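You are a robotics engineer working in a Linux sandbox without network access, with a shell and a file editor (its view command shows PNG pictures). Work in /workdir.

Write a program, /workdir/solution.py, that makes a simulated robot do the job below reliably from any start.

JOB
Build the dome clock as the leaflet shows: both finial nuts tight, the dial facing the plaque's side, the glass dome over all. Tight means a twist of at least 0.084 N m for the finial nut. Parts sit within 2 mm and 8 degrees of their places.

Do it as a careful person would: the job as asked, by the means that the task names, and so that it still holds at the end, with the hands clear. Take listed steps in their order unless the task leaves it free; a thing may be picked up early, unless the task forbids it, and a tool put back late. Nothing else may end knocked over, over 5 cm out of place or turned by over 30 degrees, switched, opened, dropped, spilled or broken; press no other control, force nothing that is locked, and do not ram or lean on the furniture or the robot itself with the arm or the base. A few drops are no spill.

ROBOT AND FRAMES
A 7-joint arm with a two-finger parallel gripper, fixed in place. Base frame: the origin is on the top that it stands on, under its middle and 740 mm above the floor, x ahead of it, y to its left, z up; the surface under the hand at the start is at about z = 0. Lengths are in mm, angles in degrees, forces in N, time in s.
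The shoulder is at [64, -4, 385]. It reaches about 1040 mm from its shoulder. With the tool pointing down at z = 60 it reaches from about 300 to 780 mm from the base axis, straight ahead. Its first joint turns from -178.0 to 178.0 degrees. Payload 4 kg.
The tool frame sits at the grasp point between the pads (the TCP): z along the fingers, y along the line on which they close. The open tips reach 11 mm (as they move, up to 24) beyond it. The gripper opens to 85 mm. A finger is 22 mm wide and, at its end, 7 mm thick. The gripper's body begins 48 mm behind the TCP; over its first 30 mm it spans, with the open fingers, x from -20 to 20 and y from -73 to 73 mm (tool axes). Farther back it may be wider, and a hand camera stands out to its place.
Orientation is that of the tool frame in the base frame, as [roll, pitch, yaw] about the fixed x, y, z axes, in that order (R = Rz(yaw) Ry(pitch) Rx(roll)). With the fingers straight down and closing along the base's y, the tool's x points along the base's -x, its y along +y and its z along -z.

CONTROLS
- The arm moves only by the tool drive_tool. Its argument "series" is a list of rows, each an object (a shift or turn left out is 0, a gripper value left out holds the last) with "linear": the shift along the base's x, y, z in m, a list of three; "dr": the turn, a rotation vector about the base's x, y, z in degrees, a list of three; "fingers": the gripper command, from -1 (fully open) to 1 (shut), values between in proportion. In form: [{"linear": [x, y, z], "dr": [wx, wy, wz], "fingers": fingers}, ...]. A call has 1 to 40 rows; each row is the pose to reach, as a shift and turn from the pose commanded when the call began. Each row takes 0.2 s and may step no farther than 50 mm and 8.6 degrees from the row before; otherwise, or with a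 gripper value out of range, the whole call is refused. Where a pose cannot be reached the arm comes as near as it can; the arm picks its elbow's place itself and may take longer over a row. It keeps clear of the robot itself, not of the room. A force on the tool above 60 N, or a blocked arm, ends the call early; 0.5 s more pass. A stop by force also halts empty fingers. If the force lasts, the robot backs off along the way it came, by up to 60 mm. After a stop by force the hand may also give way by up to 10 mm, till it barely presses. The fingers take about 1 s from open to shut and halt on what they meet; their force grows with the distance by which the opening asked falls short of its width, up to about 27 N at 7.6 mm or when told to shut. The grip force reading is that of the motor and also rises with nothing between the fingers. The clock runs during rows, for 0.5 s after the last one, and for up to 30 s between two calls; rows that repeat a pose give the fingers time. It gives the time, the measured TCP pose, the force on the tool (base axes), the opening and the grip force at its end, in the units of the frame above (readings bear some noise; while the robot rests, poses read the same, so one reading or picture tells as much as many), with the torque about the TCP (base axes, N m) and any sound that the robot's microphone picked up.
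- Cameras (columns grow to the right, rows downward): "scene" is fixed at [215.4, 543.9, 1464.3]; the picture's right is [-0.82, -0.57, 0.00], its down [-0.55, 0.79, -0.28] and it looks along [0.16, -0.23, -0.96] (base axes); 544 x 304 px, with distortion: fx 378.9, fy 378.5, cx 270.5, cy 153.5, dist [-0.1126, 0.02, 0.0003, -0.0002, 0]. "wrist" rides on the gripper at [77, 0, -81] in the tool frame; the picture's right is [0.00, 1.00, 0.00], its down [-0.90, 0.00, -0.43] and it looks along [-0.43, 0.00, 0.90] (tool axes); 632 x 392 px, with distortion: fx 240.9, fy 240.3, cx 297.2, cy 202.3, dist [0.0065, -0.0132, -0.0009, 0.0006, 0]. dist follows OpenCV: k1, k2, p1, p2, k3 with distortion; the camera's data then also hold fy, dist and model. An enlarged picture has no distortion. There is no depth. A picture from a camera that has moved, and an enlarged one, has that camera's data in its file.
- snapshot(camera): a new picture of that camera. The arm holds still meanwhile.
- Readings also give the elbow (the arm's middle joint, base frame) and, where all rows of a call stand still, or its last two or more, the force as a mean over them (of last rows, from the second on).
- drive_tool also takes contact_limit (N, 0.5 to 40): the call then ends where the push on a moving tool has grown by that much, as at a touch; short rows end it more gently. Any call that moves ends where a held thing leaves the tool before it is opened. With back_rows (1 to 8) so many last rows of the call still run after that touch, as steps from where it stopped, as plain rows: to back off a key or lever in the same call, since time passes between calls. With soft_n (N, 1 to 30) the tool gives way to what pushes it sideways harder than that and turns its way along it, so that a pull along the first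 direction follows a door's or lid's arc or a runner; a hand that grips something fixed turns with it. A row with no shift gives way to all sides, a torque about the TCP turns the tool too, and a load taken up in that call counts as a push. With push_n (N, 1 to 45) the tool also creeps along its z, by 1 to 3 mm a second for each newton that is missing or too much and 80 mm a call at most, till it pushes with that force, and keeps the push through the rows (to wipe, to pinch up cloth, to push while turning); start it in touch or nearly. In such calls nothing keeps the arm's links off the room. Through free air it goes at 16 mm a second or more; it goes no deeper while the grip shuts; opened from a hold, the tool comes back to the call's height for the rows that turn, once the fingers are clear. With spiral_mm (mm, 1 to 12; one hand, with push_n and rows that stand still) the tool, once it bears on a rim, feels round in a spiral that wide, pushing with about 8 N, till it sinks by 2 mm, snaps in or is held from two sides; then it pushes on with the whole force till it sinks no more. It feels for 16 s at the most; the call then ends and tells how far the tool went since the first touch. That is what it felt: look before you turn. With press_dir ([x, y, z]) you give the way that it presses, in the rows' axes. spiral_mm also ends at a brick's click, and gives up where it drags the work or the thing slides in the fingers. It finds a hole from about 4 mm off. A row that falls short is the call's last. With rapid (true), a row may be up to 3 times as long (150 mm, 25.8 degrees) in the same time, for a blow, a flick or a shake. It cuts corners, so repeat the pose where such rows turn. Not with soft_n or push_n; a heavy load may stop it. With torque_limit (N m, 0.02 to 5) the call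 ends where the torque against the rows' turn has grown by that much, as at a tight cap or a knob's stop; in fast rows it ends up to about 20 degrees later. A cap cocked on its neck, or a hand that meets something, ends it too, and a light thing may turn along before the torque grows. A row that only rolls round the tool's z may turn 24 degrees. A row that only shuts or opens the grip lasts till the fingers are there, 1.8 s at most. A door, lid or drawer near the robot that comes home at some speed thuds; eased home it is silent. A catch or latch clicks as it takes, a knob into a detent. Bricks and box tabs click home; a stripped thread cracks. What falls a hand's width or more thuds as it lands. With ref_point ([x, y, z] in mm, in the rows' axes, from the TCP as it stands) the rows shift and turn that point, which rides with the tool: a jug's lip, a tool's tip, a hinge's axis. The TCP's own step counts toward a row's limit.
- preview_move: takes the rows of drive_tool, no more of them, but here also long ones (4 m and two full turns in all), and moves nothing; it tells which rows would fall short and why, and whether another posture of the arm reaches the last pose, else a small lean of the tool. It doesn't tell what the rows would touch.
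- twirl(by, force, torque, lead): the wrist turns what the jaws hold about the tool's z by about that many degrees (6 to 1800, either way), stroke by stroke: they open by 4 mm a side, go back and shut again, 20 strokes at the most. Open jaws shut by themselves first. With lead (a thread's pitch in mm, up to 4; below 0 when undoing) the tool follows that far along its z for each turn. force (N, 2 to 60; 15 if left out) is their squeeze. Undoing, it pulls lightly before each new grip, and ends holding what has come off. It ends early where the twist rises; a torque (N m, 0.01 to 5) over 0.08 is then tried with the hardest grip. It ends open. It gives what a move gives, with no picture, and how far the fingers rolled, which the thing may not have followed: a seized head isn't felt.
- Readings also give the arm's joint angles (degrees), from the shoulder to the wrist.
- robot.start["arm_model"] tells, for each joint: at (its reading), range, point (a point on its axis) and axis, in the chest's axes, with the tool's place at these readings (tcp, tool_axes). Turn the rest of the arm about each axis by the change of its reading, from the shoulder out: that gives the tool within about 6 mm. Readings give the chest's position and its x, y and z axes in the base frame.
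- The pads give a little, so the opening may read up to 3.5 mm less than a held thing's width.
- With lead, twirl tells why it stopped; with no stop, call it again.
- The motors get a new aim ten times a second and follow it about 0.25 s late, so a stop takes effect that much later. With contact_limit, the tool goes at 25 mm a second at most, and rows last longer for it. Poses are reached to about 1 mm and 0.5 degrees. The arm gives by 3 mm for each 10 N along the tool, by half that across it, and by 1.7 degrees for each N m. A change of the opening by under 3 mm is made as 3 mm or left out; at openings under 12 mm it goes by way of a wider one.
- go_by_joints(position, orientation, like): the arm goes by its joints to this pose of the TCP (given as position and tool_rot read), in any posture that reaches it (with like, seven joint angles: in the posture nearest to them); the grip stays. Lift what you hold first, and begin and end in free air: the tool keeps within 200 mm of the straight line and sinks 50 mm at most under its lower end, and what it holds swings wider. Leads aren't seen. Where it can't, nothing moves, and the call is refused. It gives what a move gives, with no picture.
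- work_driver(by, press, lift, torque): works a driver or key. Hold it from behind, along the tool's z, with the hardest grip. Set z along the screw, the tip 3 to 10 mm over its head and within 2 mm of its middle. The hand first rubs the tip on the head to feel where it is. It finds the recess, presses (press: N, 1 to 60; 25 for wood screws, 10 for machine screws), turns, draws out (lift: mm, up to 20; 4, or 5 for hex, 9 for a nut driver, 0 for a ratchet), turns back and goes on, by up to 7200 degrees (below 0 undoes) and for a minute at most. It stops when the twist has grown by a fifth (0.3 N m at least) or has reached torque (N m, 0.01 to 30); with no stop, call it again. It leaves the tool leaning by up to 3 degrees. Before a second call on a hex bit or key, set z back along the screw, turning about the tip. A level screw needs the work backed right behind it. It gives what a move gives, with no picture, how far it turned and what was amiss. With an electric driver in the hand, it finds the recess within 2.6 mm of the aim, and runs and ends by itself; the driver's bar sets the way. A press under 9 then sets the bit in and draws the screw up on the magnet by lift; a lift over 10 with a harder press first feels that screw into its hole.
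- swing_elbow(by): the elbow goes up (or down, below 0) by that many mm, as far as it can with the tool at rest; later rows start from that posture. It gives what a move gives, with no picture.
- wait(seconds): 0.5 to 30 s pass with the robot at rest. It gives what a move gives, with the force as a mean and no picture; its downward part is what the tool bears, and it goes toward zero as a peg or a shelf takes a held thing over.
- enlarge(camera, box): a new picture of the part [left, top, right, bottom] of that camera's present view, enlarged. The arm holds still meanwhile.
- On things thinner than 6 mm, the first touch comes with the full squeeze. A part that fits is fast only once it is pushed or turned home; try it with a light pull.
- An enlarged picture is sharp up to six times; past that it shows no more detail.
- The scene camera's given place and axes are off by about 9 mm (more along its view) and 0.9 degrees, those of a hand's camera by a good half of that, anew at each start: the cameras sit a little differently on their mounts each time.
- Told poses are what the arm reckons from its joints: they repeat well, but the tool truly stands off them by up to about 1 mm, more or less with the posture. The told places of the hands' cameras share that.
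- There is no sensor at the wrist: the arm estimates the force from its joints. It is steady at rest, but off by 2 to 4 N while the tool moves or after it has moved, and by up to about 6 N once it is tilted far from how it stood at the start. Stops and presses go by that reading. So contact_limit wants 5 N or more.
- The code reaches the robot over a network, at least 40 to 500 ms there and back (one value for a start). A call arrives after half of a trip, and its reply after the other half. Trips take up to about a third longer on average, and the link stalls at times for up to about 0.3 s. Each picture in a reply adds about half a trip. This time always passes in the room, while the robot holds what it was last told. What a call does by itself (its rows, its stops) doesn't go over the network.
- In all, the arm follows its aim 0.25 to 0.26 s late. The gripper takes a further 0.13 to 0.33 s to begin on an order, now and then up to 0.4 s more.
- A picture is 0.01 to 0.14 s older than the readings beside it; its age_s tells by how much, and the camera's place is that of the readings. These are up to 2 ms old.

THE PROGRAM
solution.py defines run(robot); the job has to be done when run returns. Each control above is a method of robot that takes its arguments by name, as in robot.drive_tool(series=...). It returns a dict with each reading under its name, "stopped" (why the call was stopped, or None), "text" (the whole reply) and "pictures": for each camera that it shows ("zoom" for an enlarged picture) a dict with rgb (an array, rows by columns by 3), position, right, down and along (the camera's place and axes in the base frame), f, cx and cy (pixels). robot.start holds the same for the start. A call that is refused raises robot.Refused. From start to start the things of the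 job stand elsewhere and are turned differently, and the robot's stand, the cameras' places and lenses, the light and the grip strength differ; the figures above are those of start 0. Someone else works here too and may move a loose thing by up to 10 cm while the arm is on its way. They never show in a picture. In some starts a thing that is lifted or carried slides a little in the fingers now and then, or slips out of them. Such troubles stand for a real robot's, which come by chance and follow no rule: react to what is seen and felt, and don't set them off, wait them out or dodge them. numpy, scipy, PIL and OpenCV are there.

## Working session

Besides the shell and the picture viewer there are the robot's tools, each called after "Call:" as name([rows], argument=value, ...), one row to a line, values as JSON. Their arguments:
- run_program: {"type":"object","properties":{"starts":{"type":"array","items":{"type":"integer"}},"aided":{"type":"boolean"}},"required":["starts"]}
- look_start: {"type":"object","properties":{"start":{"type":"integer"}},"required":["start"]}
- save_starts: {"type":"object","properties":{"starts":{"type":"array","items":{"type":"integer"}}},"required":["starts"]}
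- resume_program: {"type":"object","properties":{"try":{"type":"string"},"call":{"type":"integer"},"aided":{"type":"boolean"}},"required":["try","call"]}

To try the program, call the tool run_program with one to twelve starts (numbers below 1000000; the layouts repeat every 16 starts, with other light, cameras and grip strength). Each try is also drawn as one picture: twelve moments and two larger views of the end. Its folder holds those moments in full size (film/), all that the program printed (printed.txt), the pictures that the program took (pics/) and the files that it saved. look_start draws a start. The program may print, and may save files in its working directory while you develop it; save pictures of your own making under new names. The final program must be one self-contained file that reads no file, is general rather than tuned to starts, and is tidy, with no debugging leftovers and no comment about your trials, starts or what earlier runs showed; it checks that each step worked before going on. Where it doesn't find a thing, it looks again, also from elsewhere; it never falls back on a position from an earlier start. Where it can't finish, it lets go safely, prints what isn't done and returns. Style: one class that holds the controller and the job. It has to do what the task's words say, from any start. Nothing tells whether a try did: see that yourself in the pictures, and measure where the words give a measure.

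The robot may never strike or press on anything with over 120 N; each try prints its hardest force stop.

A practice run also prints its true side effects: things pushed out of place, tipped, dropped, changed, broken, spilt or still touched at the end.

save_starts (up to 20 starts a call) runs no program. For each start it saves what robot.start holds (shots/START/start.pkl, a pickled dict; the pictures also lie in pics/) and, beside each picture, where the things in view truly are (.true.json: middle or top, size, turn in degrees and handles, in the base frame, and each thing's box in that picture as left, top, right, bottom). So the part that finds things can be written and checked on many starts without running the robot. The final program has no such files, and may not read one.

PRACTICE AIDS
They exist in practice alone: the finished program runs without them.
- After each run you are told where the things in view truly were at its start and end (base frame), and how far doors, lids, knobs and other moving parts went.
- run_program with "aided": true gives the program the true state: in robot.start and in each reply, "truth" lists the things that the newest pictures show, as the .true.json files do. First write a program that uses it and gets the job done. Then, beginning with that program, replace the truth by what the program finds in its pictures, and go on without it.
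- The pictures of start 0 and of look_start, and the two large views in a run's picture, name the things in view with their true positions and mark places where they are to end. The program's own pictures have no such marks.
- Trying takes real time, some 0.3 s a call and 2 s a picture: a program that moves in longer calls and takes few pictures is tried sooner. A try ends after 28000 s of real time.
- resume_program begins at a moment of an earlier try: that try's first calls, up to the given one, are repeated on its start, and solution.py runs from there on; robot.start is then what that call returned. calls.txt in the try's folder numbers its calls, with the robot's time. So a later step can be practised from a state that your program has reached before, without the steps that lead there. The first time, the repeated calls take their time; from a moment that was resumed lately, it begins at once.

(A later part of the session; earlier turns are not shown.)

```bash
cd /workdir && cat dev/p1.py dev/p2.py
```

```text
"""Builds the dome clock of the leaflet with a 7-joint arm, a parallel gripper and a hand camera.

Every part has a small solid model. The models are fitted to the edges in enlarged pictures, on the
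table, in the fingers and on the clock, and the same models keep the hand clear of its surroundings.
Lengths are in mm and angles in degrees; a pose is a 4 x 4 matrix in the robot's base frame.
"""
from functools import lru_cache
from itertools import combinations, product
from types import SimpleNamespace

import cv2
import numpy as np
import scipy.fft
from scipy import ndimage
from scipy.spatial import ConvexHull
from scipy.spatial.distance import cdist
from scipy.spatial.transform import Rotation

X, Y, Z = np.eye(3)


class Record(SimpleNamespace):
    """A bundle of named values that is equal only to itself."""

    __eq__, __hash__ = object.__eq__, object.__hash__


class Trouble(Exception):
    """A step did not go as planned."""


# ---------------------------------------------------------------------------------------- poses

def unit(v):
    return np.asarray(v, float) / max(np.linalg.norm(v), 1e-12)


def shift(*v):
    """The pose that only translates, by a vector or by three numbers."""
    T = np.eye(4)
    T[:3, 3] = np.ravel(v)
    return T


def turn(axis, degrees=None):
    """The pose that only rotates, about an axis or by a rotation vector in degrees."""
    T = np.eye(4)
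    vector = np.radians(axis) if degrees is None else unit(axis) * np.radians(degrees)
    T[:3, :3] = cv2.Rodrigues(np.asarray(vector, float))[0]
    return T


def frame(x, z, origin=(0, 0, 0)):
    """The pose with this z axis and an x axis as near to the given one as can be."""
    T = shift(origin)
    z = unit(z)
    y = unit(np.cross(z, x))
    T[:3, :3] = np.column_stack([np.cross(y, z), y, z])
    return T


def swing(a, b):
    """The smallest rotation that takes direction a to direction b."""
    axis = np.cross(a, b)
    return turn(axis if np.linalg.norm(axis) > 1e-9 else np.cross(a, [0.6, 0.7, 0.4]), angle(a, b))


def inverse(T):
    U = np.eye(4)
    U[:3, :3] = T[:3, :3].T
    U[:3, 3] = -T[:3, :3].T @ T[:3, 3]
    return U


def placed(T, origin):
    """T with its origin put elsewhere."""
    return shift(np.asarray(origin, float) - T[:3, 3]) @ T


def carry(T, points):
    return np.asarray(points, float) @ T[:3, :3].T + T[:3, 3]


def twist(A, B):
    """The rotation vector, in degrees, that turns pose A into pose B."""
    return Rotation.from_matrix(B[:3, :3] @ A[:3, :3].T).as_rotvec(degrees=True)


def angle(a, b):
    return np.degrees(np.arccos(np.clip(unit(a) @ unit(b), -1, 1)))


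def bearing(v):
    return np.degrees(np.arctan2(v[1], v[0]))


def heading(degrees):
    return turn(Z, degrees)[:3, 0]


def wrap(degrees, period=360):
    return (degrees + period / 2) % period - period / 2


def pointing(towards, lean=0, origin=(0, 0, 0)):
    """The tool pointing down with its camera towards a bearing; a positive lean raises the camera."""
    return frame(heading(towards), -Z, origin) @ turn(Y, lean)


# --------------------------------------------------------------------------------- solid models

def lathe(*profile, at=np.eye(4), sides=36):
    """The corners of a convex solid of revolution with the profile (radius, height), ..."""
    a = np.arange(sides) * 2 * np.pi / sides
    grown = 1 + (np.pi / sides) ** 2 / 3
    return carry(at, [(r * grown * np.cos(t), r * grown * np.sin(t), z) for r, z in profile for t in a])


def prism(outline, low, high, at=np.eye(4)):
    return carry(at, [(x, y, z) for x, y in outline for z in (low, high)])


def block(x0, x1, y0, y1, z0, z1, at=np.eye(4)):
    return prism([(x0, y0), (x1, y0), (x1, y1), (x0, y1)], z0, z1, at)


def bore(at, radius, bevel=0.0, owner=0):
    """The rims of a hole that opens along the z axis of a pose, as (start, end, normal, owner) edges."""
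    a = np.arange(25) * 2 * np.pi / 24
    out = np.column_stack([np.cos(a), np.sin(a), 0 * a])
    rims = [(out * (radius + bevel), np.tile(Z, (25, 1)))]
    if bevel:
        rims.append((out * radius - Z * bevel, (Z - out) / np.sqrt(2)))
    return [(carry(at, p[:-1]), carry(at, p[1:]), n[:-1] @ at[:3, :3].T, owner) for p, n in rims]


def window(at, x, y):
    """The rim of a rectangular opening, given by half its sides, as edges like those of a bore."""
    corners = carry(at, [(x, y, 0), (-x, y, 0), (-x, -y, 0), (x, -y, 0)])
    return [(corners, np.roll(corners, 1, axis=0), np.tile(at[:3, 2], (4, 1)), 0)]


def model(solids, bores=(), glass=(), grain=2.5):
    """A model made of convex solids: their faces, their edges and points spread over their surface."""
    hulls, edges, cloud = [], [], []
    for index, corners in enumerate([*solids, *glass]):
        hull = ConvexHull(corners)
        normals = hull.equations[:, :3]
        face, side = np.nonzero(hull.neighbors > np.arange(len(normals))[:, None])
        other = hull.neighbors[face, side]
        bend = np.sum(normals[face] * normals[other], axis=1)
        ends = [corners[hull.simplices[face, (side + k) % 3]] for k in (1, 2)]
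        real = bend < 0.99999
        edges.append((ends[0][real], ends[1][real], normals[face][real], normals[other][real],
                      bend[real] < 0.95, np.full(real.sum(), index)))
        low, high = corners.min(axis=0), corners.max(axis=0)
        hulls.append(Record(corners=corners[hull.vertices], planes=np.unique(hull.equations.round(5), axis=0),
                            low=low, high=high, middle=(low + high) / 2, radius=np.linalg.norm(high - low) / 2,
                            opaque=index < len(solids)))
        triangles = corners[hull.simplices]
        steps = np.ceil(np.linalg.norm(triangles - np.roll(triangles, 1, axis=1), axis=2).max(axis=1) / grain)
        for n in np.unique(steps).astype(int):
            i, j = np.triu_indices(n + 1)
            cloud.append((np.column_stack([i, j - i, n - j]) / n @ triangles[steps == n]).reshape(-1, 3))
    for a, b, normal, owner in (rim for hole in bores for rim in hole):
        edges.append((a, b, normal, normal, np.ones(len(a), bool), np.full(len(a), owner)))
    a, b, left, right, sharp, owner = (np.concatenate(column) for column in zip(*edges))
    corners = np.concatenate([hull.corners for hull in hulls])
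    cloud = np.concatenate([corners, *cloud])
    cloud = cloud[np.unique(np.floor(cloud / grain) @ [1, 1e3, 1e6], return_index=True)[1]]
    middle = (corners.min(axis=0) + corners.max(axis=0)) / 2
    return Record(hulls=hulls, a=a, b=b, left=left, right=right, sharp=sharp, owner=owner, cloud=cloud,
                  corners=corners, middle=middle, radius=np.linalg.norm(corners - middle, axis=1).max())


def hidden(points, eye, shape, T=np.eye(4), margin=0.0, owner=None, glass=False):
    """Which of the points a model at pose T hides from the eye."""
    back = inverse(T)
    points, eye = carry(back, points), carry(back, eye)
    rays = eye - points
    covered = np.zeros(len(points), bool)
    length = np.sum(rays * rays, axis=1)

    def passing(body):
        along = np.clip(np.sum((body.middle - points) * rays, axis=1) / length, 0, 1)
        return np.linalg.norm(points + rays * along[:, None] - body.middle, axis=1) < body.radius + 2 * max(margin, 0)

    for index, hull in enumerate(shape.hulls if passing(shape).any() else ()):
        near = passing(hull) & ~covered & (owner != index)
        if (hull.opaque or glass) and near.any():
            slope = rays[near] @ hull.planes[:, :3].T
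            slope[np.abs(slope) < 1e-9] = 1e-9
            cut = (margin - points[near] @ hull.planes[:, :3].T - hull.planes[:, 3]) / slope
            enter = np.where(slope < 0, cut, 0).max(axis=1).clip(0, None)
            covered[near] = enter < np.where(slope > 0, cut, 1).min(axis=1).clip(None, 1)
    return covered



def touches(shape, T, cloud, margin, below):
    """Whether a model, at pose T or straight above it, comes within a margin of points not well below all of it."""
    corners = carry(T, shape.corners)
    low, high = corners.min(axis=0) - [2 * margin, 2 * margin, below], corners.max(axis=0) + [2 * margin, 2 * margin, 1e4]
    near = cloud[np.all((cloud > low) & (cloud < high), axis=1)]
    return len(near) > 0 and hidden(near, T[:3, 3] - 1e6 * Z, shape, T, margin, glass=True).any()

# ---------------------------------------------------------------------------------------- things

ROD, PIN_CIRCLE, PLATE_TOP, BOARD_TOP = 39.05, 22.0, 19.5, 9.0
OVER, FACING = turn(X, 180), turn(X, 90)
SIDES = (1, -1)


class Kind:
    """A kind of thing. Its origin lies on its axis, where it sits on the part below it.

    period: the turn about its axis that leaves it unchanged; 0 if it is round.
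    holds: where the pads take it, as (point, bearing of the closing axis, width, depths of the fingertips).
    rests: the attitudes in which to look for it, as (tilt, turn about its own axis).
    paint: for those of its solids that don't have its colour, how far they differ: 0 if uncertain, -1 if plainly.
    host, entry: the kind of part that guides it to its seat, and from how far above the seat.
    settles: the tilt from which it still comes to stand upright when it is let go.
    """

    def __init__(self, name, shape, period=0, holds=(), rests=((0, 0),), colour="brass", paint=(),
                 host=None, entry=0.0, settles=5.0):
        self.name, self.shape, self.period, self.holds, self.rests = name, shape, period, holds, rests
        self.colour, self.paint = colour, dict(paint)
        self.host, self.entry, self.settles = host, entry, settles

    def nearest(self, goal, T):
        """Of the poses that its symmetry makes equal to a goal, the one nearest to pose T."""
        spin = bearing((inverse(goal) @ swing(T[:3, 2], goal[:3, 2]) @ T)[:3, 0])
        return goal @ turn(Z, spin - wrap(spin, self.period) if self.period else spin)

    def variants(self, T):
        """Poses that its symmetry makes equal to pose T, among them those with a level y axis."""
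        if not self.period:
            T = frame(Z if abs(T[2, 2]) < 0.999 else X, T[:3, 2], T[:3, 3])
        return [T @ turn(Z, spin) for spin in range(0, 360, self.period or 15)]


def tilts(*angles, spins=(0,)):
    return [(0, 0)] + [(tilt, spin) for tilt in angles for spin in spins]


def pin(radius, low, high, x=0.0, y=0.0, bevel=0.9):
    return lathe((radius, low), (radius, high - bevel), (radius - bevel, high), at=shift(x, y, 0), sides=20)


BASE = Kind("base", model(
    [lathe((64, 0), (64, 7), (58.1, 13.4), sides=72), lathe((49.3, 13.4), (49.3, 17.3), (47.75, 19.5), sides=72),
     pin(4, 19.5, 23.4), block(-17.1, 17.1, -65.7, -60, 0.6, 9)]
    + [pin(2.5, 19.5, 98.7, s * ROD, bevel=1.2) for s in SIDES]), 360, paint={0: -0.5, 4: 0, 5: 0})
CUP = Kind("guard cup", model(
    [lathe((10, 0), (10, 5)), lathe((12, 5), (12, 11.6), (11, 12.8))],
    [bore(shift(0, 0, 12.8), 2.75, 1.3, 1), bore(OVER, 4.3, 0.8)]),
    holds=[(8.3 * Z, 90, 23.5, (4.5, 3))], rests=tilts(25, 45, 68, 90, 115, 150, 180),
    host=BASE, entry=3.9, settles=35)
CARRIER = Kind("pendulum carrier", model(
    [lathe((1.7, 0), (2.5, 0.9), (2.5, 38)), lathe((7, 8), (7, 11.3), (5.5, 12.9)), pin(1.6, 51.8, 58, bevel=0.4),
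     lathe((4.5, 37.8), (6.25, 39.3), (6.25, 50), (4.5, 51.8))]
    + [carry(turn(Z, a), solid) for a in (45, 135, 225, 315) for solid in (
        block(0, PIN_CIRCLE, -2.05, 2.05, 8.1, 10.4), pin(1.8, 10.6, 19.3, PIN_CIRCLE),
        lathe((4.95, 8), (4.95, 10.6), at=shift(PIN_CIRCLE, 0, 0), sides=24))]), 90,
    holds=[(44.5 * Z, spin, 12, (7, 4)) for spin in range(0, 90, 15)], rests=tilts(22, 45, 70, 90, 112, spins=(0, 45)),
    host=CUP, entry=8.0, settles=25)
BALL = Kind("pendulum ball", model(
    [lathe(*[(8.5 * np.sin(t), 7.5 - 8.5 * np.cos(t)) for t in np.linspace(0.49, 3.07, 18)])], [bore(OVER, 2.1, 0.8)]),
    holds=[(7.5 * Z, 90, 16, (4.5, 3, 2))], host=CARRIER, entry=8.7, settles=10)
PLINTH = Kind("column plinth", model(
    [lathe((7.25, 0), (8.8, 1.7), (8.8, 8.3), (7.25, 10))], [bore(shift(0, 0, 10), 2.8, 0.9), bore(OVER, 2.8, 0.9)]),
    holds=[(5 * Z, 90, 16.5, (3.3, 2, 1))], rests=tilts(25, 46, 68, 90), host=BASE, entry=79.2, settles=35)
COLUMN = Kind("fluted column", model(
    [lathe((5.87, 0), (5.87, 55.9)), lathe((6.25, 2.8), (6.25, 53.1))], [bore(shift(0, 0, 55.9), 2.8), bore(OVER, 2.8)]),
    holds=[(45 * Z, 90, 12, (10, 3.5))], rests=tilts(75, 90), colour="ivory", host=BASE, entry=69.2)
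PLATFORM = Kind("platform", model(
    [prism([(s * (ROD + 8.05 * np.cos(t)), 8.05 * np.sin(t)) for s in SIDES for t in np.linspace(-1.31, 1.31, 11)]
           + [(s * 19.2, k * 13.05) for s in SIDES for k in SIDES], 0, 4)] + [pin(2, 4, 11.8, s * 12) for s in SIDES],
    [bore(shift(s * ROD, 0, 2) @ T @ shift(0, 0, 2), 2.75) for s in SIDES for T in (np.eye(4), OVER)]), 180,
    holds=[(2 * Z, 90, 26, (5, 1))], rests=tilts(15, spins=(0, 90)) + [(90, 90), (150, 90)],
    host=BASE, entry=13.2, settles=60)
NUT = Kind("finial nut", model(
    [lathe((6.4, 0), (7.15, 0.8), (7.15, 10.3), (6.4, 11.1)), lathe((3, 11.1), (3, 13.3)),
     lathe((3.4, 13.3), (5, 14.2), (4.5, 17.2), (0.3, 25.3))], [bore(OVER, 2.75, 0.9)]),
    holds=[(5.5 * Z, 90, 13.5, (3.8, 2.5, 1.5))], rests=tilts(65, 90, 115), host=PLATFORM, entry=9.2, settles=25)
MOVEMENT = Kind("movement", model(
    [block(-22, 22, -12, 12, 0, 50), lathe((26, 13.5), (26, 16.3), at=shift(0, 0, 28.2) @ FACING, sides=48)],
    [bore(shift(s * 10, 0, 50), 1.95) for s in SIDES] + [bore(shift(s * 12, 0, 0) @ OVER, 2.25) for s in SIDES]
    + [window(shift(s * 22, 0, 26) @ turn(Y, s * 90), 16, 10.4) for s in SIDES]
    + [bore(shift(0, -16.3, 28.2) @ FACING, 24.6, owner=1)]), 360,
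    holds=[(46 * Z, side, 44, (13, 8)) for side in (0, 180)]
    + [(30 * Z - 2.15 * Y, side, 28.3, (7, 1)) for side in (90, 270)],
    rests=tilts(22, 68, 88, 110, spins=(0, 90, 180, 270)) + [(180, 0)], paint={1: -0.3},
    host=PLATFORM, entry=7.8, settles=15)
CREST = Kind("crest", model(
    [prism([(s * x, z) for s in SIDES for x, z in ((17, 0), (17, 4.8), (6.3, 12.5))], -2.05, 2.05, FACING),
     lathe((6.5, -1.98), (6.5, 1.98), at=shift(0, 0, 13) @ FACING)]
    + [lathe((5.05, -1.98), (5.05, 1.98), at=shift(s * 14, 0, 5) @ FACING) for s in SIDES]
    + [lathe((0.9, -6), (1.65, -5.2), (1.65, 0), at=shift(s * 10, 0, 0), sides=16) for s in SIDES],
    [bore(shift(x, 0, z) @ turn(X, s * 90) @ shift(0, 0, 2.1), r) for s in SIDES
     for x, z, r in ((0, 13, 3), (14, 5, 2), (-14, 5, 2))]), 180,
    holds=[(11 * Z, 90, 4, (5,)), (5 * Z, 0, 38, (3, 1))], rests=[(0, 0), (90, 90), (70, 90), (110, 90)],
    host=MOVEMENT, entry=6.0, settles=10)
DOME = Kind("glass dome", model(
    [lathe((5.7, 154), (5.7, 163.5)), lathe((9.6, 163.5), (10.9, 164.8), (10.9, 174.4), (8, 177.8))],
    glass=[lathe((51, 2.7), *[(51 * np.cos(t), 107 + 49 * np.sin(t)) for t in np.linspace(0, 1.45, 9)], sides=48),
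           lathe((53.4, 0), (53.4, 2.7), sides=48)], grain=5),
    holds=[(169.5 * Z, 90, 21.5, (7,))], host=BASE, entry=146.0)
LEFT_BOARD = Kind("pendulum board", model(
    [block(-94.5, 94.5, -114.5, 114.5, 0, BOARD_TOP), pin(8, 9, 21, 47, -14.5), pin(3.7, 9, 12, 64.8, -84.5)]
    + [solid for x in (-69.3, -19.3) for solid in [pin(2.3, 9, 16, x, 26)] + [
        part for y in (-34.5, -84.5) for part in (pin(4.5, 9, 15, x, y), pin(1.7, 15, 22, x, y))]], grain=3.5), 360)
RIGHT_BOARD = Kind("movement board", model(
    [block(-74.5, 74.5, -114.5, 114.5, 0, BOARD_TOP)] + [pin(2.2, 9, 16, x, -89) for x in (-45.5, 4.5)]
    + [block(x - 3, x + 3, -38, -22, 9, 19) for x in (-27, 25)] + [pin(4, 9, 20, x, 29.7) for x in (33.3, 53.3)],
    grain=3.5), 360)
LEAFLET = Kind("leaflet", model(
    [prism([(0, 0), (0, 3.3), (151, 266), (193, 0)], -212, 212, frame(Y, X))], grain=7), 360)
STAND = Kind("stand", model(
    [lathe((111, 0), (111, 70)), block(-95, 122, -134, 217, 66, 101), lathe((36, 100), (36, 700), at=shift(-50, 165, 0)),
     lathe((46, 100), (46, 440), at=shift(60, 0, 0))], grain=6))
HOLDERS = [(LEFT_BOARD, COLUMN, shift(-45.7, 85.5, 9)), (LEFT_BOARD, COLUMN, shift(29.3, 85.5, 9)),
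           (RIGHT_BOARD, PLATFORM, shift(-0.9, -29.8, 19)), (RIGHT_BOARD, CREST, shift(43.3, 29.7, 20.1))]
BOARDS = (LEFT_BOARD, RIGHT_BOARD)
STEPS = ([(CUP, shift(0, 0, 19.5)), (CARRIER, shift(0, 0, 24.7))]
         + [(BALL, turn(Z, a) @ shift(PIN_CIRCLE, 0, 35.3)) for a in (45, 225, 135, 315)]
         + [(part, shift(s * ROD, 0, z)) for part, z in ((PLINTH, 19.5), (COLUMN, 29.5)) for s in SIDES]
         + [(PLATFORM, shift(0, 0, 85.5))] + [(NUT, shift(s * ROD, 0, 89.5)) for s in SIDES]
         + [(MOVEMENT, shift(0, 0, 89.5)), (CREST, shift(0, 0, 139.5)), (DOME, shift(0, 0, 13.7))])


# --------------------------------------------------------------------------------- hand and arm

SHOULDER = np.array([60.0, 0.0, 384.8])
UPPER_ARM, FOREARM, WRIST = 420.8, 314.3, 309.5
MAST = 86.0  # beyond this angle of the first joint the upper arm nears the mast on the robot's stand


def fingertip(gap):
    """How far the fingertips reach beyond the TCP at an opening."""
    return np.sqrt(57.5 ** 2 - (gap / 2 - 5.7) ** 2) - 33


@lru_cache(None)
def hand(gap, whole=True):
    """The gripper in the tool frame, whole or only as far as its own camera sees it."""
    y, z = gap / 2, fingertip(gap)
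    side = frame(Y, X)
    links = [([(y, z), (y + 7.5, z), (y + 7.5, z - 37.5), (y, z - 37.5)], 11),
             ([(y + 7, z - 7), (y + 13, z - 7), (y + 19, z - 35), (y + 7, z - 35)], 9),
             ([(y, z - 40), (y + 8, z - 36), (y + 17, z - 38), (y + 17, z - 50), (y + 1, z - 56)], 15),
             ([(y + 16, z - 41), (y + 31, z - 43), (y + 34, z - 52), (y / 5 + 63, z - 92), (30, -88)], 13),
             ([(y * 0.8 + 1, z * 0.75 - 51), (y * 0.8 + 14, z * 0.75 - 51), (24, -80), (5, -80)], 20)]
    solids = [prism([(s * a, b) for a, b in outline], -half, half, side) for outline, half in links for s in (1, -1)]
    solids.append(block(-20, 20, -40, 40, -80, -50))
    if whole:
        solids += [lathe((36, -74), (46, -105), (48, -355), sides=12), block(56, 108, -24, 24, -114, -70),
                   block(0, 77, -49, 49, -192, -130), block(-64, 0, -26, 26, -143, -103)]
    return model(solids, grain=50)


def posture(T, near):
    """Joint angles, well within their ranges, that put the tool at a pose, and how awkward they are.

    There are none for a pose from which the wrist could not rise past the shoulder.
    """
    wrist = T[:3, 3] - WRIST * T[:3, 2] - SHOULDER
    span = np.linalg.norm(wrist)
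    best = None, np.inf
    if span > 726 or np.linalg.norm(np.maximum(wrist, [-np.inf, -np.inf, 0])) < 262:
        return best
    elbow = np.degrees(np.arccos((span ** 2 - UPPER_ARM ** 2 - FOREARM ** 2) / (2 * UPPER_ARM * FOREARM)))
    for swivel in (0, 15, -15, 30, -30, 45, -45):
        bent = turn(Z, -swivel) @ turn(Y, elbow)
        v = UPPER_ARM * Z + FOREARM * bent[:3, 2]
        out = wrist[0] ** 2 + wrist[1] ** 2 - v[1] ** 2
        if out < 40 ** 2 or abs(swivel) > best[1]:
            continue
        first = bearing(wrist) - bearing([out ** 0.5, v[1]])
        second = bearing([wrist[2], out ** 0.5]) - bearing([v[2], v[0]])
        rest = (turn(Z, first) @ turn(Y, second) @ bent)[:3, :3].T @ T[:3, :3] * [-1, -1, 1]
        a, b = bearing(rest[:, 2]), angle(rest[:, 2], Z)
        c = bearing(((turn(Z, a) @ turn(Y, b))[:3, :3].T @ rest)[:, 0])
        for fifth, sixth, seventh in ((-a, b, -c), (180 - a, -b, 180 - c)):
            q = wrap(np.array([first, second, swivel, elbow, fifth, sixth, seventh]))
            cost = abs(swivel) + 0.3 * abs(q[4]) + max(0, 12 - abs(q[5])) + 0.05 * np.abs(q - near).sum()
            if np.all(np.abs(q) < [160, 116, 90, 144, 150, 110, 163]) and q[0] < MAST and cost < best[1]:
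                best = q, cost
    return best


def limbs(q):
    """The elbow's and the wrist's places and the tool's pose at some joint angles."""
    elbow = shift(SHOULDER) @ turn(Z, q[0]) @ turn(Y, q[1]) @ turn(Z, -q[2]) @ shift(Z * UPPER_ARM)
    wrist = elbow @ turn(Y, q[3]) @ turn(Z, -q[4]) @ shift(Z * FOREARM)
    return elbow[:3, 3], wrist[:3, 3], wrist @ turn(Y, q[5]) @ turn(Z, 180 - q[6]) @ shift(Z * WRIST)


def nudged(q, T):
    """Joint angles near to q that come close to a pose near to theirs."""
    for _ in range(3):
        here = limbs(q)[2]
        gaps = [np.r_[U[:3, 3] - here[:3, 3], 5 * twist(here, U)] for U in [T] + [limbs(q + e)[2] for e in np.eye(7)]]
        q = q + np.linalg.lstsq(np.vstack([np.transpose(gaps[1:]), 0.5 * np.eye(7)]), np.r_[gaps[0], np.zeros(7)])[0]
    return q


def passes(elbow, wrist, cloud):
    """Whether the forearm stays clear of a cloud of points, leaving out those on the robot's own stand."""
    points = cloud[(cloud[:, 2] > min(elbow[2], wrist[2]) - 60) & (np.hypot(cloud[:, 0], cloud[:, 1]) > 220)] - wrist
    along = np.clip(points @ unit(elbow - wrist), 0, FOREARM)
    return not np.any(np.linalg.norm(points - along[:, None] * unit(elbow - wrist), axis=1) < 60)
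```

```bash
cd /workdir && cat dev/p3.py dev/p4.py
```

```text
# --------------------------------------------------------------------------------------- vision

def project(view, points):
    """The pixels and depths at which a view shows points."""
    local = (np.asarray(points, float) - view.pose[:3, 3]) @ view.pose[:3, :3]
    depth = np.maximum(local[..., 2], 1e-3)
    return local[..., :2] * (view.f / depth)[..., None] + view.centre, depth


def rays(view, pixels):
    flat = (np.asarray(pixels, float) - view.centre) / view.f
    return np.concatenate([flat, np.ones(flat.shape[:-1] + (1,))], axis=-1) @ view.pose[:3, :3].T


def inside(view, pixels, border=2):
    size = np.array(view.rgb.shape[1::-1])
    return np.all((pixels >= border) & (pixels < size - 1 - border), axis=-1)


def sample(image, pixels):
    """An image's values at an array of pixels with two leading axes."""
    return cv2.remap(image, pixels.astype(np.float32), None, cv2.INTER_LINEAR, borderMode=cv2.BORDER_REPLICATE)


@lru_cache(18)
def blurred(view, blur):
    mix = np.array([[0.2, 0.25, 0.15], [0.0, 0.9, -0.9], [0.7, -0.7, 0.0]], np.float32)
    return cv2.GaussianBlur(cv2.transform(view.rgb.astype(np.float32), mix), (0, 0), max(blur, 0.7))


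def channels(view, blur):
    """Brightness and two colour differences of a view, smoothed by about so many pixels."""
    return blurred(view, round(2 * max(blur, 0.5) ** 0.5) ** 2 / 4)


def outline(shape, T, view, blockers=(), count=200):
    """Points on those edges of a model that a view can show, with the edges' directions, in the model's frame."""
    eye = carry(inverse(T), view.pose[:3, 3])
    sight = eye - shape.a
    sight /= np.linalg.norm(sight, axis=1, keepdims=True)
    left, right = np.sum(sight * shape.left, axis=1), np.sum(sight * shape.right, axis=1)
    shown = np.nonzero((left * right < 0) | (shape.sharp & (np.minimum(left, right) > 0.05)))[0]
    span = shape.b[shown] - shape.a[shown]
    length = np.linalg.norm(np.cross(span, sight[shown]), axis=1) + 1e-9
    total = np.cumsum(length)
    spacing = total[-1] / count / 12
    marks = (np.arange(12 * count) + 0.5) * spacing
    edge = np.searchsorted(total, marks)
    points = shape.b[shown[edge]] - span[edge] * ((total[edge] - marks) / length[edge])[:, None]
    framed = np.nonzero(inside(view, project(view, carry(T, points))[0], 4))[0]
    stride = max(1, round(len(framed) / count))
    points, edge = points[framed[::stride]], edge[framed[::stride]]
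    keep = ~hidden(points, eye, shape, margin=-0.04, owner=shape.owner[shown[edge]])
    world = carry(T, points)
    for other, at, margin in list(blockers) + view.blockers:
        if keep.any():
            keep[keep] = ~hidden(world[keep], view.pose[:3, 3], other, at, margin)
    along = span[edge][keep]
    return points[keep], along / np.linalg.norm(along, axis=1, keepdims=True), stride * spacing


def edge_geometry(view, T, points, along):
    """Pixels, depths and the unit normals in the picture of edge points."""
    pixels, depth = project(view, carry(T, points))
    tangent = project(view, carry(T, points + 0.05 * along))[0] - pixels
    tangent /= np.linalg.norm(tangent, axis=1, keepdims=True) + 1e-12
    return pixels, depth, tangent[:, ::-1] * [1, -1]


def find_edges(view, pixels, normal, reach):
    """For each pixel the offset along its normal, within about reach pixels, to the likeliest edge, and its strength."""
    step = max(0.7, reach / 5)
    image = channels(view, 0.8 * step)
    offsets = np.arange(-11, 12) * step
    line = pixels[:, None] + normal[:, None] * offsets[:, None]
    tangent = (normal[:, ::-1] * [1, -1] * 1.6 * step)[:, None]
    profile = sum(sample(image, line + k * tangent) for k in (-1, 0, 1)) / 3
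    slope = np.linalg.norm(profile[:, 2:] - profile[:, :-2], axis=2) / (profile[:, 1:-1, 0] + 25)
    centre, before, after = slope[:, 1:-1], slope[:, :-2], slope[:, 2:]
    offsets = offsets[2:-2]
    strength = centre ** 2 / (centre ** 2 + 0.07 ** 2) * ((centre >= before) & (centre > after))
    best = np.argmax(strength * np.sqrt(np.sqrt(centre)) * np.exp(-0.5 * (offsets / reach) ** 2), axis=1)
    rows = np.arange(len(best))
    a, b, c = before[rows, best], centre[rows, best], after[rows, best]
    fraction = np.clip(0.5 * (c - a) / np.maximum(2 * b - a - c, 1e-6), -0.5, 0.5)
    return offsets[best] + fraction * step, strength[rows, best]


def fit(shape, T, views, others=(), reaches=(1.2, 0.7, 0.35, 0.2), slack=(20, 20, 20, 60, 60, 60),
        prior=None, count=200, axes=np.eye(3)):
    """Moves a model until its edges lie on the edges in the views, each of which may be a little out of place.

    slack is how far the pose may plausibly differ from the prior, along and about the three given axes.
    Returns the pose, the share of the model's edges that the views confirm, and the length confirmed.
    """
    prior = T if prior is None else prior
    both = np.kron(np.eye(2), axes)
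    stiffness = both / np.square(np.asarray(slack, float)) @ both.T
    firmness = np.eye(3) / (0.25 if len(views) > 1 else 0.001) ** 2
    offsets = np.zeros((len(views), 3))
    for reach in reaches:
        edges = []
        for view, offset in zip(views, offsets):
            points, along, spacing = outline(shape, T, view, others, count)
            if len(points) >= 6:
                pixels, depth, normal = edge_geometry(view, shift(offset) @ T, points, along)
                grain = depth.mean() / view.f
                away, strength = find_edges(view, pixels, normal, max(reach / grain, 1.0))
                edges.append(Record(view=view, offset=offset, points=points, targets=pixels + normal * away[:, None],
                                    normal=normal, strength=strength, grain=grain, spacing=spacing))
        if not edges:
            return T, 0.0, 0.0
        for narrowing in (1.0, 0.7, 0.5, 0.4):
            middle = carry(T, shape.middle)
            hessian = stiffness.copy()
            gradient = stiffness @ np.r_[carry(prior, shape.middle) - middle, twist(T, prior)]
            for e in edges:
                world = carry(T, e.points)
                pixels, depth = project(e.view, world + e.offset)
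                miss = np.sum((e.targets - pixels) * e.normal, axis=1) * depth / e.view.f
                slant = np.sum(e.normal * (pixels - e.view.centre), axis=1) / e.view.f
                push = np.column_stack([e.normal, -slant]) @ e.view.pose[:3, :3].T
                jacobian = np.hstack([push, np.radians(np.cross(world - middle, push))])
                width = max(reach * narrowing, 0.5 * e.grain)
                weight = e.strength / (1 + (miss / width) ** 2) ** 2 * 40 / count / (0.08 + 0.3 * e.grain) ** 2
                e.hessian = jacobian.T @ (jacobian * weight[:, None])
                e.gradient = jacobian.T @ ((miss + push @ e.offset) * weight)
                e.give = np.linalg.inv(e.hessian[:3, :3] + firmness)
                e.hits = np.sum(e.strength * np.exp(-0.5 * (miss / (0.07 + 0.5 * e.grain)) ** 2))
                hessian += e.hessian - e.hessian[:, :3] @ e.give @ e.hessian[:3]
                gradient += e.gradient - e.hessian[:, :3] @ e.give @ e.gradient[:3]
            step = np.linalg.solve(hessian, gradient)
            T = shift(middle + step[:3]) @ turn(step[3:]) @ shift(-middle) @ T
            for e in edges:
                e.offset[:] = e.give @ (e.gradient - e.hessian @ step)[:3]
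    share = sum(e.hits for e in edges) / sum(len(e.points) for e in edges)
    return T, share, sum(e.hits * e.spacing for e in edges) / len(views)



# -------------------------------------------------------------------------------- finding things

CHANCE = 0.12


def camera_pose(shot):
    T = shift(shot["position"])
    T[:3, :3] = Rotation.from_matrix(np.column_stack([shot["right"], shot["down"], shot["along"]])).as_matrix()
    return T


def grid(x0, x1, y0, y1, step, z=0.0, at=np.eye(4)):
    """Points in rows and columns on a level plane."""
    x, y = np.meshgrid(np.arange(x0, x1, step), np.arange(y0, y1, step))
    return carry(at, np.stack([x, y, np.full(x.shape, z)], axis=-1))


def shades(view):
    """The logarithms of a view's red, green and blue."""
    return np.log(cv2.GaussianBlur(view.rgb.astype(np.float32), (0, 0), 0.7) + 10)


@lru_cache(6)
def evidence(view, colour, wood):
    """1 where a view has a colour and -1 where it has not, judged against the shades of the boards' wood."""
    r, g, b = (shade - level for shade, level in zip(cv2.split(shades(view)), wood))
    glare = np.clip(g + wood[1] - 5.42, 0, 1) * 6
    cues = {"brass": g - b + 0.4 * (g - r) + glare - 0.15, "ivory": np.minimum(b - 0.1, b - r - 0.2), "wood": 0.25 + r - g}
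    return np.clip(cues[colour] / 0.1, -1, 1)


def open_sight(view, others=()):
    """The pixels of a view that neither the fingers nor those of some other things that have a margin cover."""
    mask = np.ones(view.rgb.shape[:2], np.uint8)
    for shape, T, margin in view.blockers + list(others):
        middle, depth = project(view, carry(T, shape.middle))
        for hull in shape.hulls:
            if hull.opaque and margin > 0 and (depth < 2 * shape.radius or inside(view, middle, -2 * shape.radius * view.f / depth)):
                pixels, depths = project(view, carry(T, hull.corners))
                if depths.max() > 5:
                    polygon = cv2.convexHull(np.clip(pixels, -20000, 20000).round().astype(np.int32))
                    cv2.fillConvexPoly(mask, polygon, 0)
                    cv2.polylines(mask, [polygon], True, 0, int(2 * margin * view.f / max(depths.mean(), 60)) + 2)
    return mask


def flatten(view, image, points, mask):
    """The values of an image of a view at a grid of points, and where a mask lets the view show these points."""
    pixels, depth = project(view, points)
    shown = inside(view, pixels) & (depth > 30)
    pixels = np.clip(pixels, -10, 10000)
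    return sample(image, pixels), shown & (sample(mask, pixels) > 0)


def consensus(views, colour, wood, points, others=()):
    """How well the views agree that each point of a grid has a colour, from -1 to 1."""
    total, weights = np.zeros((2, *points.shape[:2]), np.float32)
    for view in views:
        value, shown = flatten(view, evidence(view, colour, wood), points, open_sight(view, others))
        total += value * shown
        weights += shown
    return (total - 0.5) / (weights + 0.5)


def find_mat(views):
    """The pose of the green work mat, with x along it and y away from the robot, and the shades of the wooden boards on it."""
    points = grid(-300, 1100, -700, 1000, 5.0)
    layers = [flatten(view, cv2.GaussianBlur(shades(view), (0, 0), 1.2), points, open_sight(view)) for view in views]
    green = np.max([np.where(shown, np.minimum(s[..., 1] - s[..., 0], 2 * (s[..., 1] - s[..., 2]) + 0.25), -1)
                    for s, shown in layers], axis=0)
    mask = (green > np.sort(green, axis=None)[-1000] - 0.12).astype(np.uint8)
    mask = cv2.morphologyEx(mask, cv2.MORPH_OPEN, np.ones((4, 4), np.uint8))
    if not mask.any():
        raise Trouble("the work mat is not in sight")
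    centre, size, direction = cv2.minAreaRect(points[mask > 0][:, :2].astype(np.float32))
    mat = shift(*centre, 0) @ turn(Z, direction + 90 * (size[0] < size[1]))
    mat = mat @ turn(Z, 180 * (mat[:3, 1] @ mat[:3, 3] < 0))
    boards = (mask == 0) & np.all(np.abs(carry(inverse(mat), points)) < [300, 110, 1], axis=-1)
    return mat, tuple(np.median(np.concatenate([s[shown & boards] for s, shown in layers[1:]]), axis=0))


def on_level(poses, sights, height=0.0):
    """Where sight lines, each given in its own camera's frame, meet a level plane."""
    lines = np.einsum("nij,nj->ni", poses[:, :3, :3], sights)
    return poses[:, :2, 3] + lines[:, :2] * ((height - poses[:, 2, 3]) / lines[:, 2])[:, None]


def landmarks(views):
    """Spots that two views from different places both show, as the told poses and the sight lines of both."""
    sift = cv2.SIFT_create(1000, contrastThreshold=0.01, enable_precise_upscale=True)
    marks, pairs = [], []
    for view in views:
        points, looks = sift.detectAndCompute(cv2.cvtColor(view.rgb, cv2.COLOR_RGB2GRAY), open_sight(view))
        if len(points) > 20:
            sights = rays(view, [point.pt for point in points]) @ view.pose[:3, :3]
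            poses = np.tile(view.told, (len(points), 1, 1))
            marks.append(Record(looks=looks, sights=sights, poses=poses, places=on_level(poses, sights)))
    for a, b in combinations(marks, 2):
        near = (cdist(a.places, b.places) < 35).astype(np.uint8)
        if np.abs(a.poses[0] - b.poses[0]).max() > 5 and near.sum() > 500:
            choices = [m for m in cv2.BFMatcher().knnMatch(a.looks, b.looks, 2, near) if len(m) == 2]
            sure = [(m.queryIdx, m.trainIdx) for m, rival in choices if m.distance < min(0.7 * rival.distance, 250)]
            if len(sure) > 5:
                i, j = np.transpose(sure)
                pairs.append((a.poses[i], a.sights[i], b.poses[j], b.sights[j]))
    if not pairs:
        raise Trouble("the hand camera could not be calibrated")
    return [np.concatenate(column) for column in zip(*pairs)]


def calibrate(views):
    """Finds how the hand camera really sits, from the grain of the table and the boards seen from several places.

    Returns the correction of the camera's told pose and the places at which the table was recognised.
    """
    poses, sights, other_poses, other_sights = landmarks(views)

    def gaps(error, height):
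        correction = shift(error[:3]) @ turn(error[3:])
        return on_level(poses @ correction, sights, height) - on_level(other_poses @ correction, other_sights, height)

    def settle(error, widths, heights):
        for width in widths:
            misses = np.linalg.norm([gaps(error, height) for height in heights], axis=2)
            height, weight = np.take(heights, misses.argmin(axis=0)), 1 / (1 + (misses.min(axis=0) / width) ** 2)
            miss, *others = ((gaps(error + e, height) * weight[:, None]).ravel() for e in 0.01 * np.eye(7, 6, -1))
            error = error - np.linalg.lstsq(np.transpose(others - miss) / 0.01, miss)[0]
        return np.sum(weight ** 2), error

    rough = settle(np.zeros(6), np.geomspace(12, 0.8, 12), [0.0])[1]
    up = np.r_[poses[0, 2, :3], 0, 0, 0]
    error = max((settle(rough + up * rise, np.geomspace(1.5, 0.5, 8), [0.0, BOARD_TOP]) for rise in (0, 4.5, 9)),
                key=lambda result: result[0])[1]
    correction = shift(error[:3]) @ turn(error[3:])
    return correction, on_level(poses @ correction, sights)[np.linalg.norm(gaps(error, 0.0), axis=1) < 0.6]


def best_views(views, place, others=(), most=7):
    """The sharpest views that show a place, each from another side."""
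    chosen = []
    for view in sorted(views, key=lambda view: project(view, place)[1] / view.f):
        eye = view.pose[:3, 3]
        if (inside(view, project(view, place)[0], 8) and all(angle(eye - place, v.pose[:3, 3] - place) > 6 for v in chosen)
                and not any(hidden(place[None], eye, shape, T)[0] for shape, T, _ in view.blockers + list(others))):
            chosen.append(view)
    return chosen[:most]


def patches(scores, points, distance, band, headings):
    """The likeliest poses, best first, of a patch in a map. distance tells how far outside of it a point lies."""
    step = np.linalg.norm(points[0, 1] - points[0, 0])
    along = bearing(points[0, 1] - points[0, 0])
    reach = 230 // step * step
    matches = []
    for yaw in headings:
        around = grid(-reach, reach + 1, -reach, reach + 1, step, at=turn(Z, -yaw))
        outside = distance(around[..., 0], around[..., 1])
        stencil = np.select([outside < -band, outside < 0, outside < band], [0.1, 1, -1]).astype(np.float32)
        matches.append(cv2.filter2D(scores, -1, stencil, borderType=cv2.BORDER_CONSTANT))
    match, poses = np.max(matches, axis=0), []
    for _ in range(3):
        best = np.unravel_index(match.argmax(), match.shape)
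        poses.append(shift(points[best] * [1, 1, 0]) @ turn(Z, along + headings[np.argmax([m[best] for m in matches])]))
        match[np.linalg.norm(points - points[best], axis=-1) < 30] = -np.inf
    return poses


def attitudes(kind, tilt, spin):
    """A kind of thing at a tilt in all headings, with its middle over the origin and its lowest point level with it."""
    for yaw in np.arange(0, 360 if tilt % 180 else max(kind.period, 1), 24 if kind.shape.radius < 20 else 12):
        T = turn(Z, yaw) @ turn(Y, tilt) @ turn(Z, spin)
        yield shift(-carry(T, kind.shape.middle) * [1, 1, 0] - Z * carry(T, kind.shape.corners)[:, 2].min()) @ T


def silhouettes(kind, spot, views, masks, wood):
    """The poses near a spot on its support in which a kind of thing would explain most of its colour, with that area."""
    size, step, height = 96, kind.shape.radius / 22, spot[2] + 7
    points = grid(*np.array([-size, size - 1] * 2) * step / 2, step, 7, shift(spot))
    maps = scipy.fft.rfft2([np.multiply(*flatten(view, evidence(view, kind.colour, wood), points, mask))
                            for view, mask in zip(views, masks)])
    moves = np.stack(np.meshgrid(*[np.fft.fftfreq(size, 1 / size) * step] * 2), axis=-1)
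    too_far = np.linalg.norm(moves, axis=-1) > 6 + 0.55 * kind.shape.radius

    def match(T):
        stencils = np.zeros((len(views), size, size), np.float32)
        hulls = [(carry(T, hull.corners), kind.paint.get(i, 1)) for i, hull in enumerate(kind.shape.hulls)]
        for stencil, view in zip(stencils, views):
            eye = view.pose[:3, 3]
            for corners, paint in sorted(hulls, key=lambda hull: -np.linalg.norm(hull[0].mean(axis=0) - eye)):
                flat = eye + (corners - eye) * ((height - eye[2]) / (corners[:, 2:] - eye[2]))
                polygon = cv2.convexHull(((flat - points[0, 0])[:, :2] * 8 / step).astype(np.int32))
                cv2.fillConvexPoly(stencil, polygon, paint, shift=3)
        areas = scipy.fft.irfft2(np.sum(maps * scipy.fft.rfft2(stencils).conj(), axis=0)) * step ** 2 / len(views)
        best = np.unravel_index(np.where(too_far, -np.inf, areas).argmax(), areas.shape)
        return areas[best], shift(*moves[best], 0) @ T

    found = []
    for rest in kind.rests:
        matches = [match(shift(spot) @ T) for T in attitudes(kind, *rest)]
        areas = np.array([area for area, _ in matches])
        peaks = np.nonzero((areas >= np.roll(areas, 1)) & (areas >= np.roll(areas, -1)))[0]
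        found += [matches[i] for i in peaks[np.argsort(-areas[peaks])[:2]]]
    return found


def recognise(kinds, spots, views, others, wood):
    """Which of some kinds of thing is near one of the spots, as (kind, pose, share of its edges seen), or None."""
    masks = [open_sight(view, others) for view in views]
    guesses = [(area, kind, T) for kind in kinds for spot in spots
               for area, T in silhouettes(kind, spot, views, masks, wood)]
    most = max(area for area, _, _ in guesses)
    dice = np.random.default_rng(0)

    def judge(kind, T):
        slack = (6, 6, 0.2, 0.1, 0.1, 20) if abs(T[2, 2]) > 0.9998 else (6, 6, 3, 20, 20, 20)
        T, share, length = fit(kind.shape, T, views, others, np.geomspace(1 + kind.shape.radius / 12, 0.3, 5), slack, count=120)
        return Record(merit=length * (1 - CHANCE / max(share, 0.01)), kind=kind, pose=T, share=share)

    def varied(result, change):
        middle = shift(result.kind.shape.hulls[0].middle)
        return max(result, judge(result.kind, result.pose @ middle @ change @ inverse(middle)), key=lambda r: r.merit)

    results = [judge(kind, T) for area, kind, T in guesses if area > max(0.7 * most, 30)]
    for _ in range(6 if results else 0):
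        results = sorted(results, key=lambda r: -r.merit)[:6]
        for axis in (X, Y, Z):
            results[0] = varied(results[0], turn(axis, 180))
        if results[0].share > 0.55:
            break
        results = [varied(r, shift(dice.normal(0, r.kind.shape.radius / 20, 3)) @ turn(dice.normal(0, 7, 3))) for r in results]
    return max(results, key=lambda r: r.merit, default=None)
```

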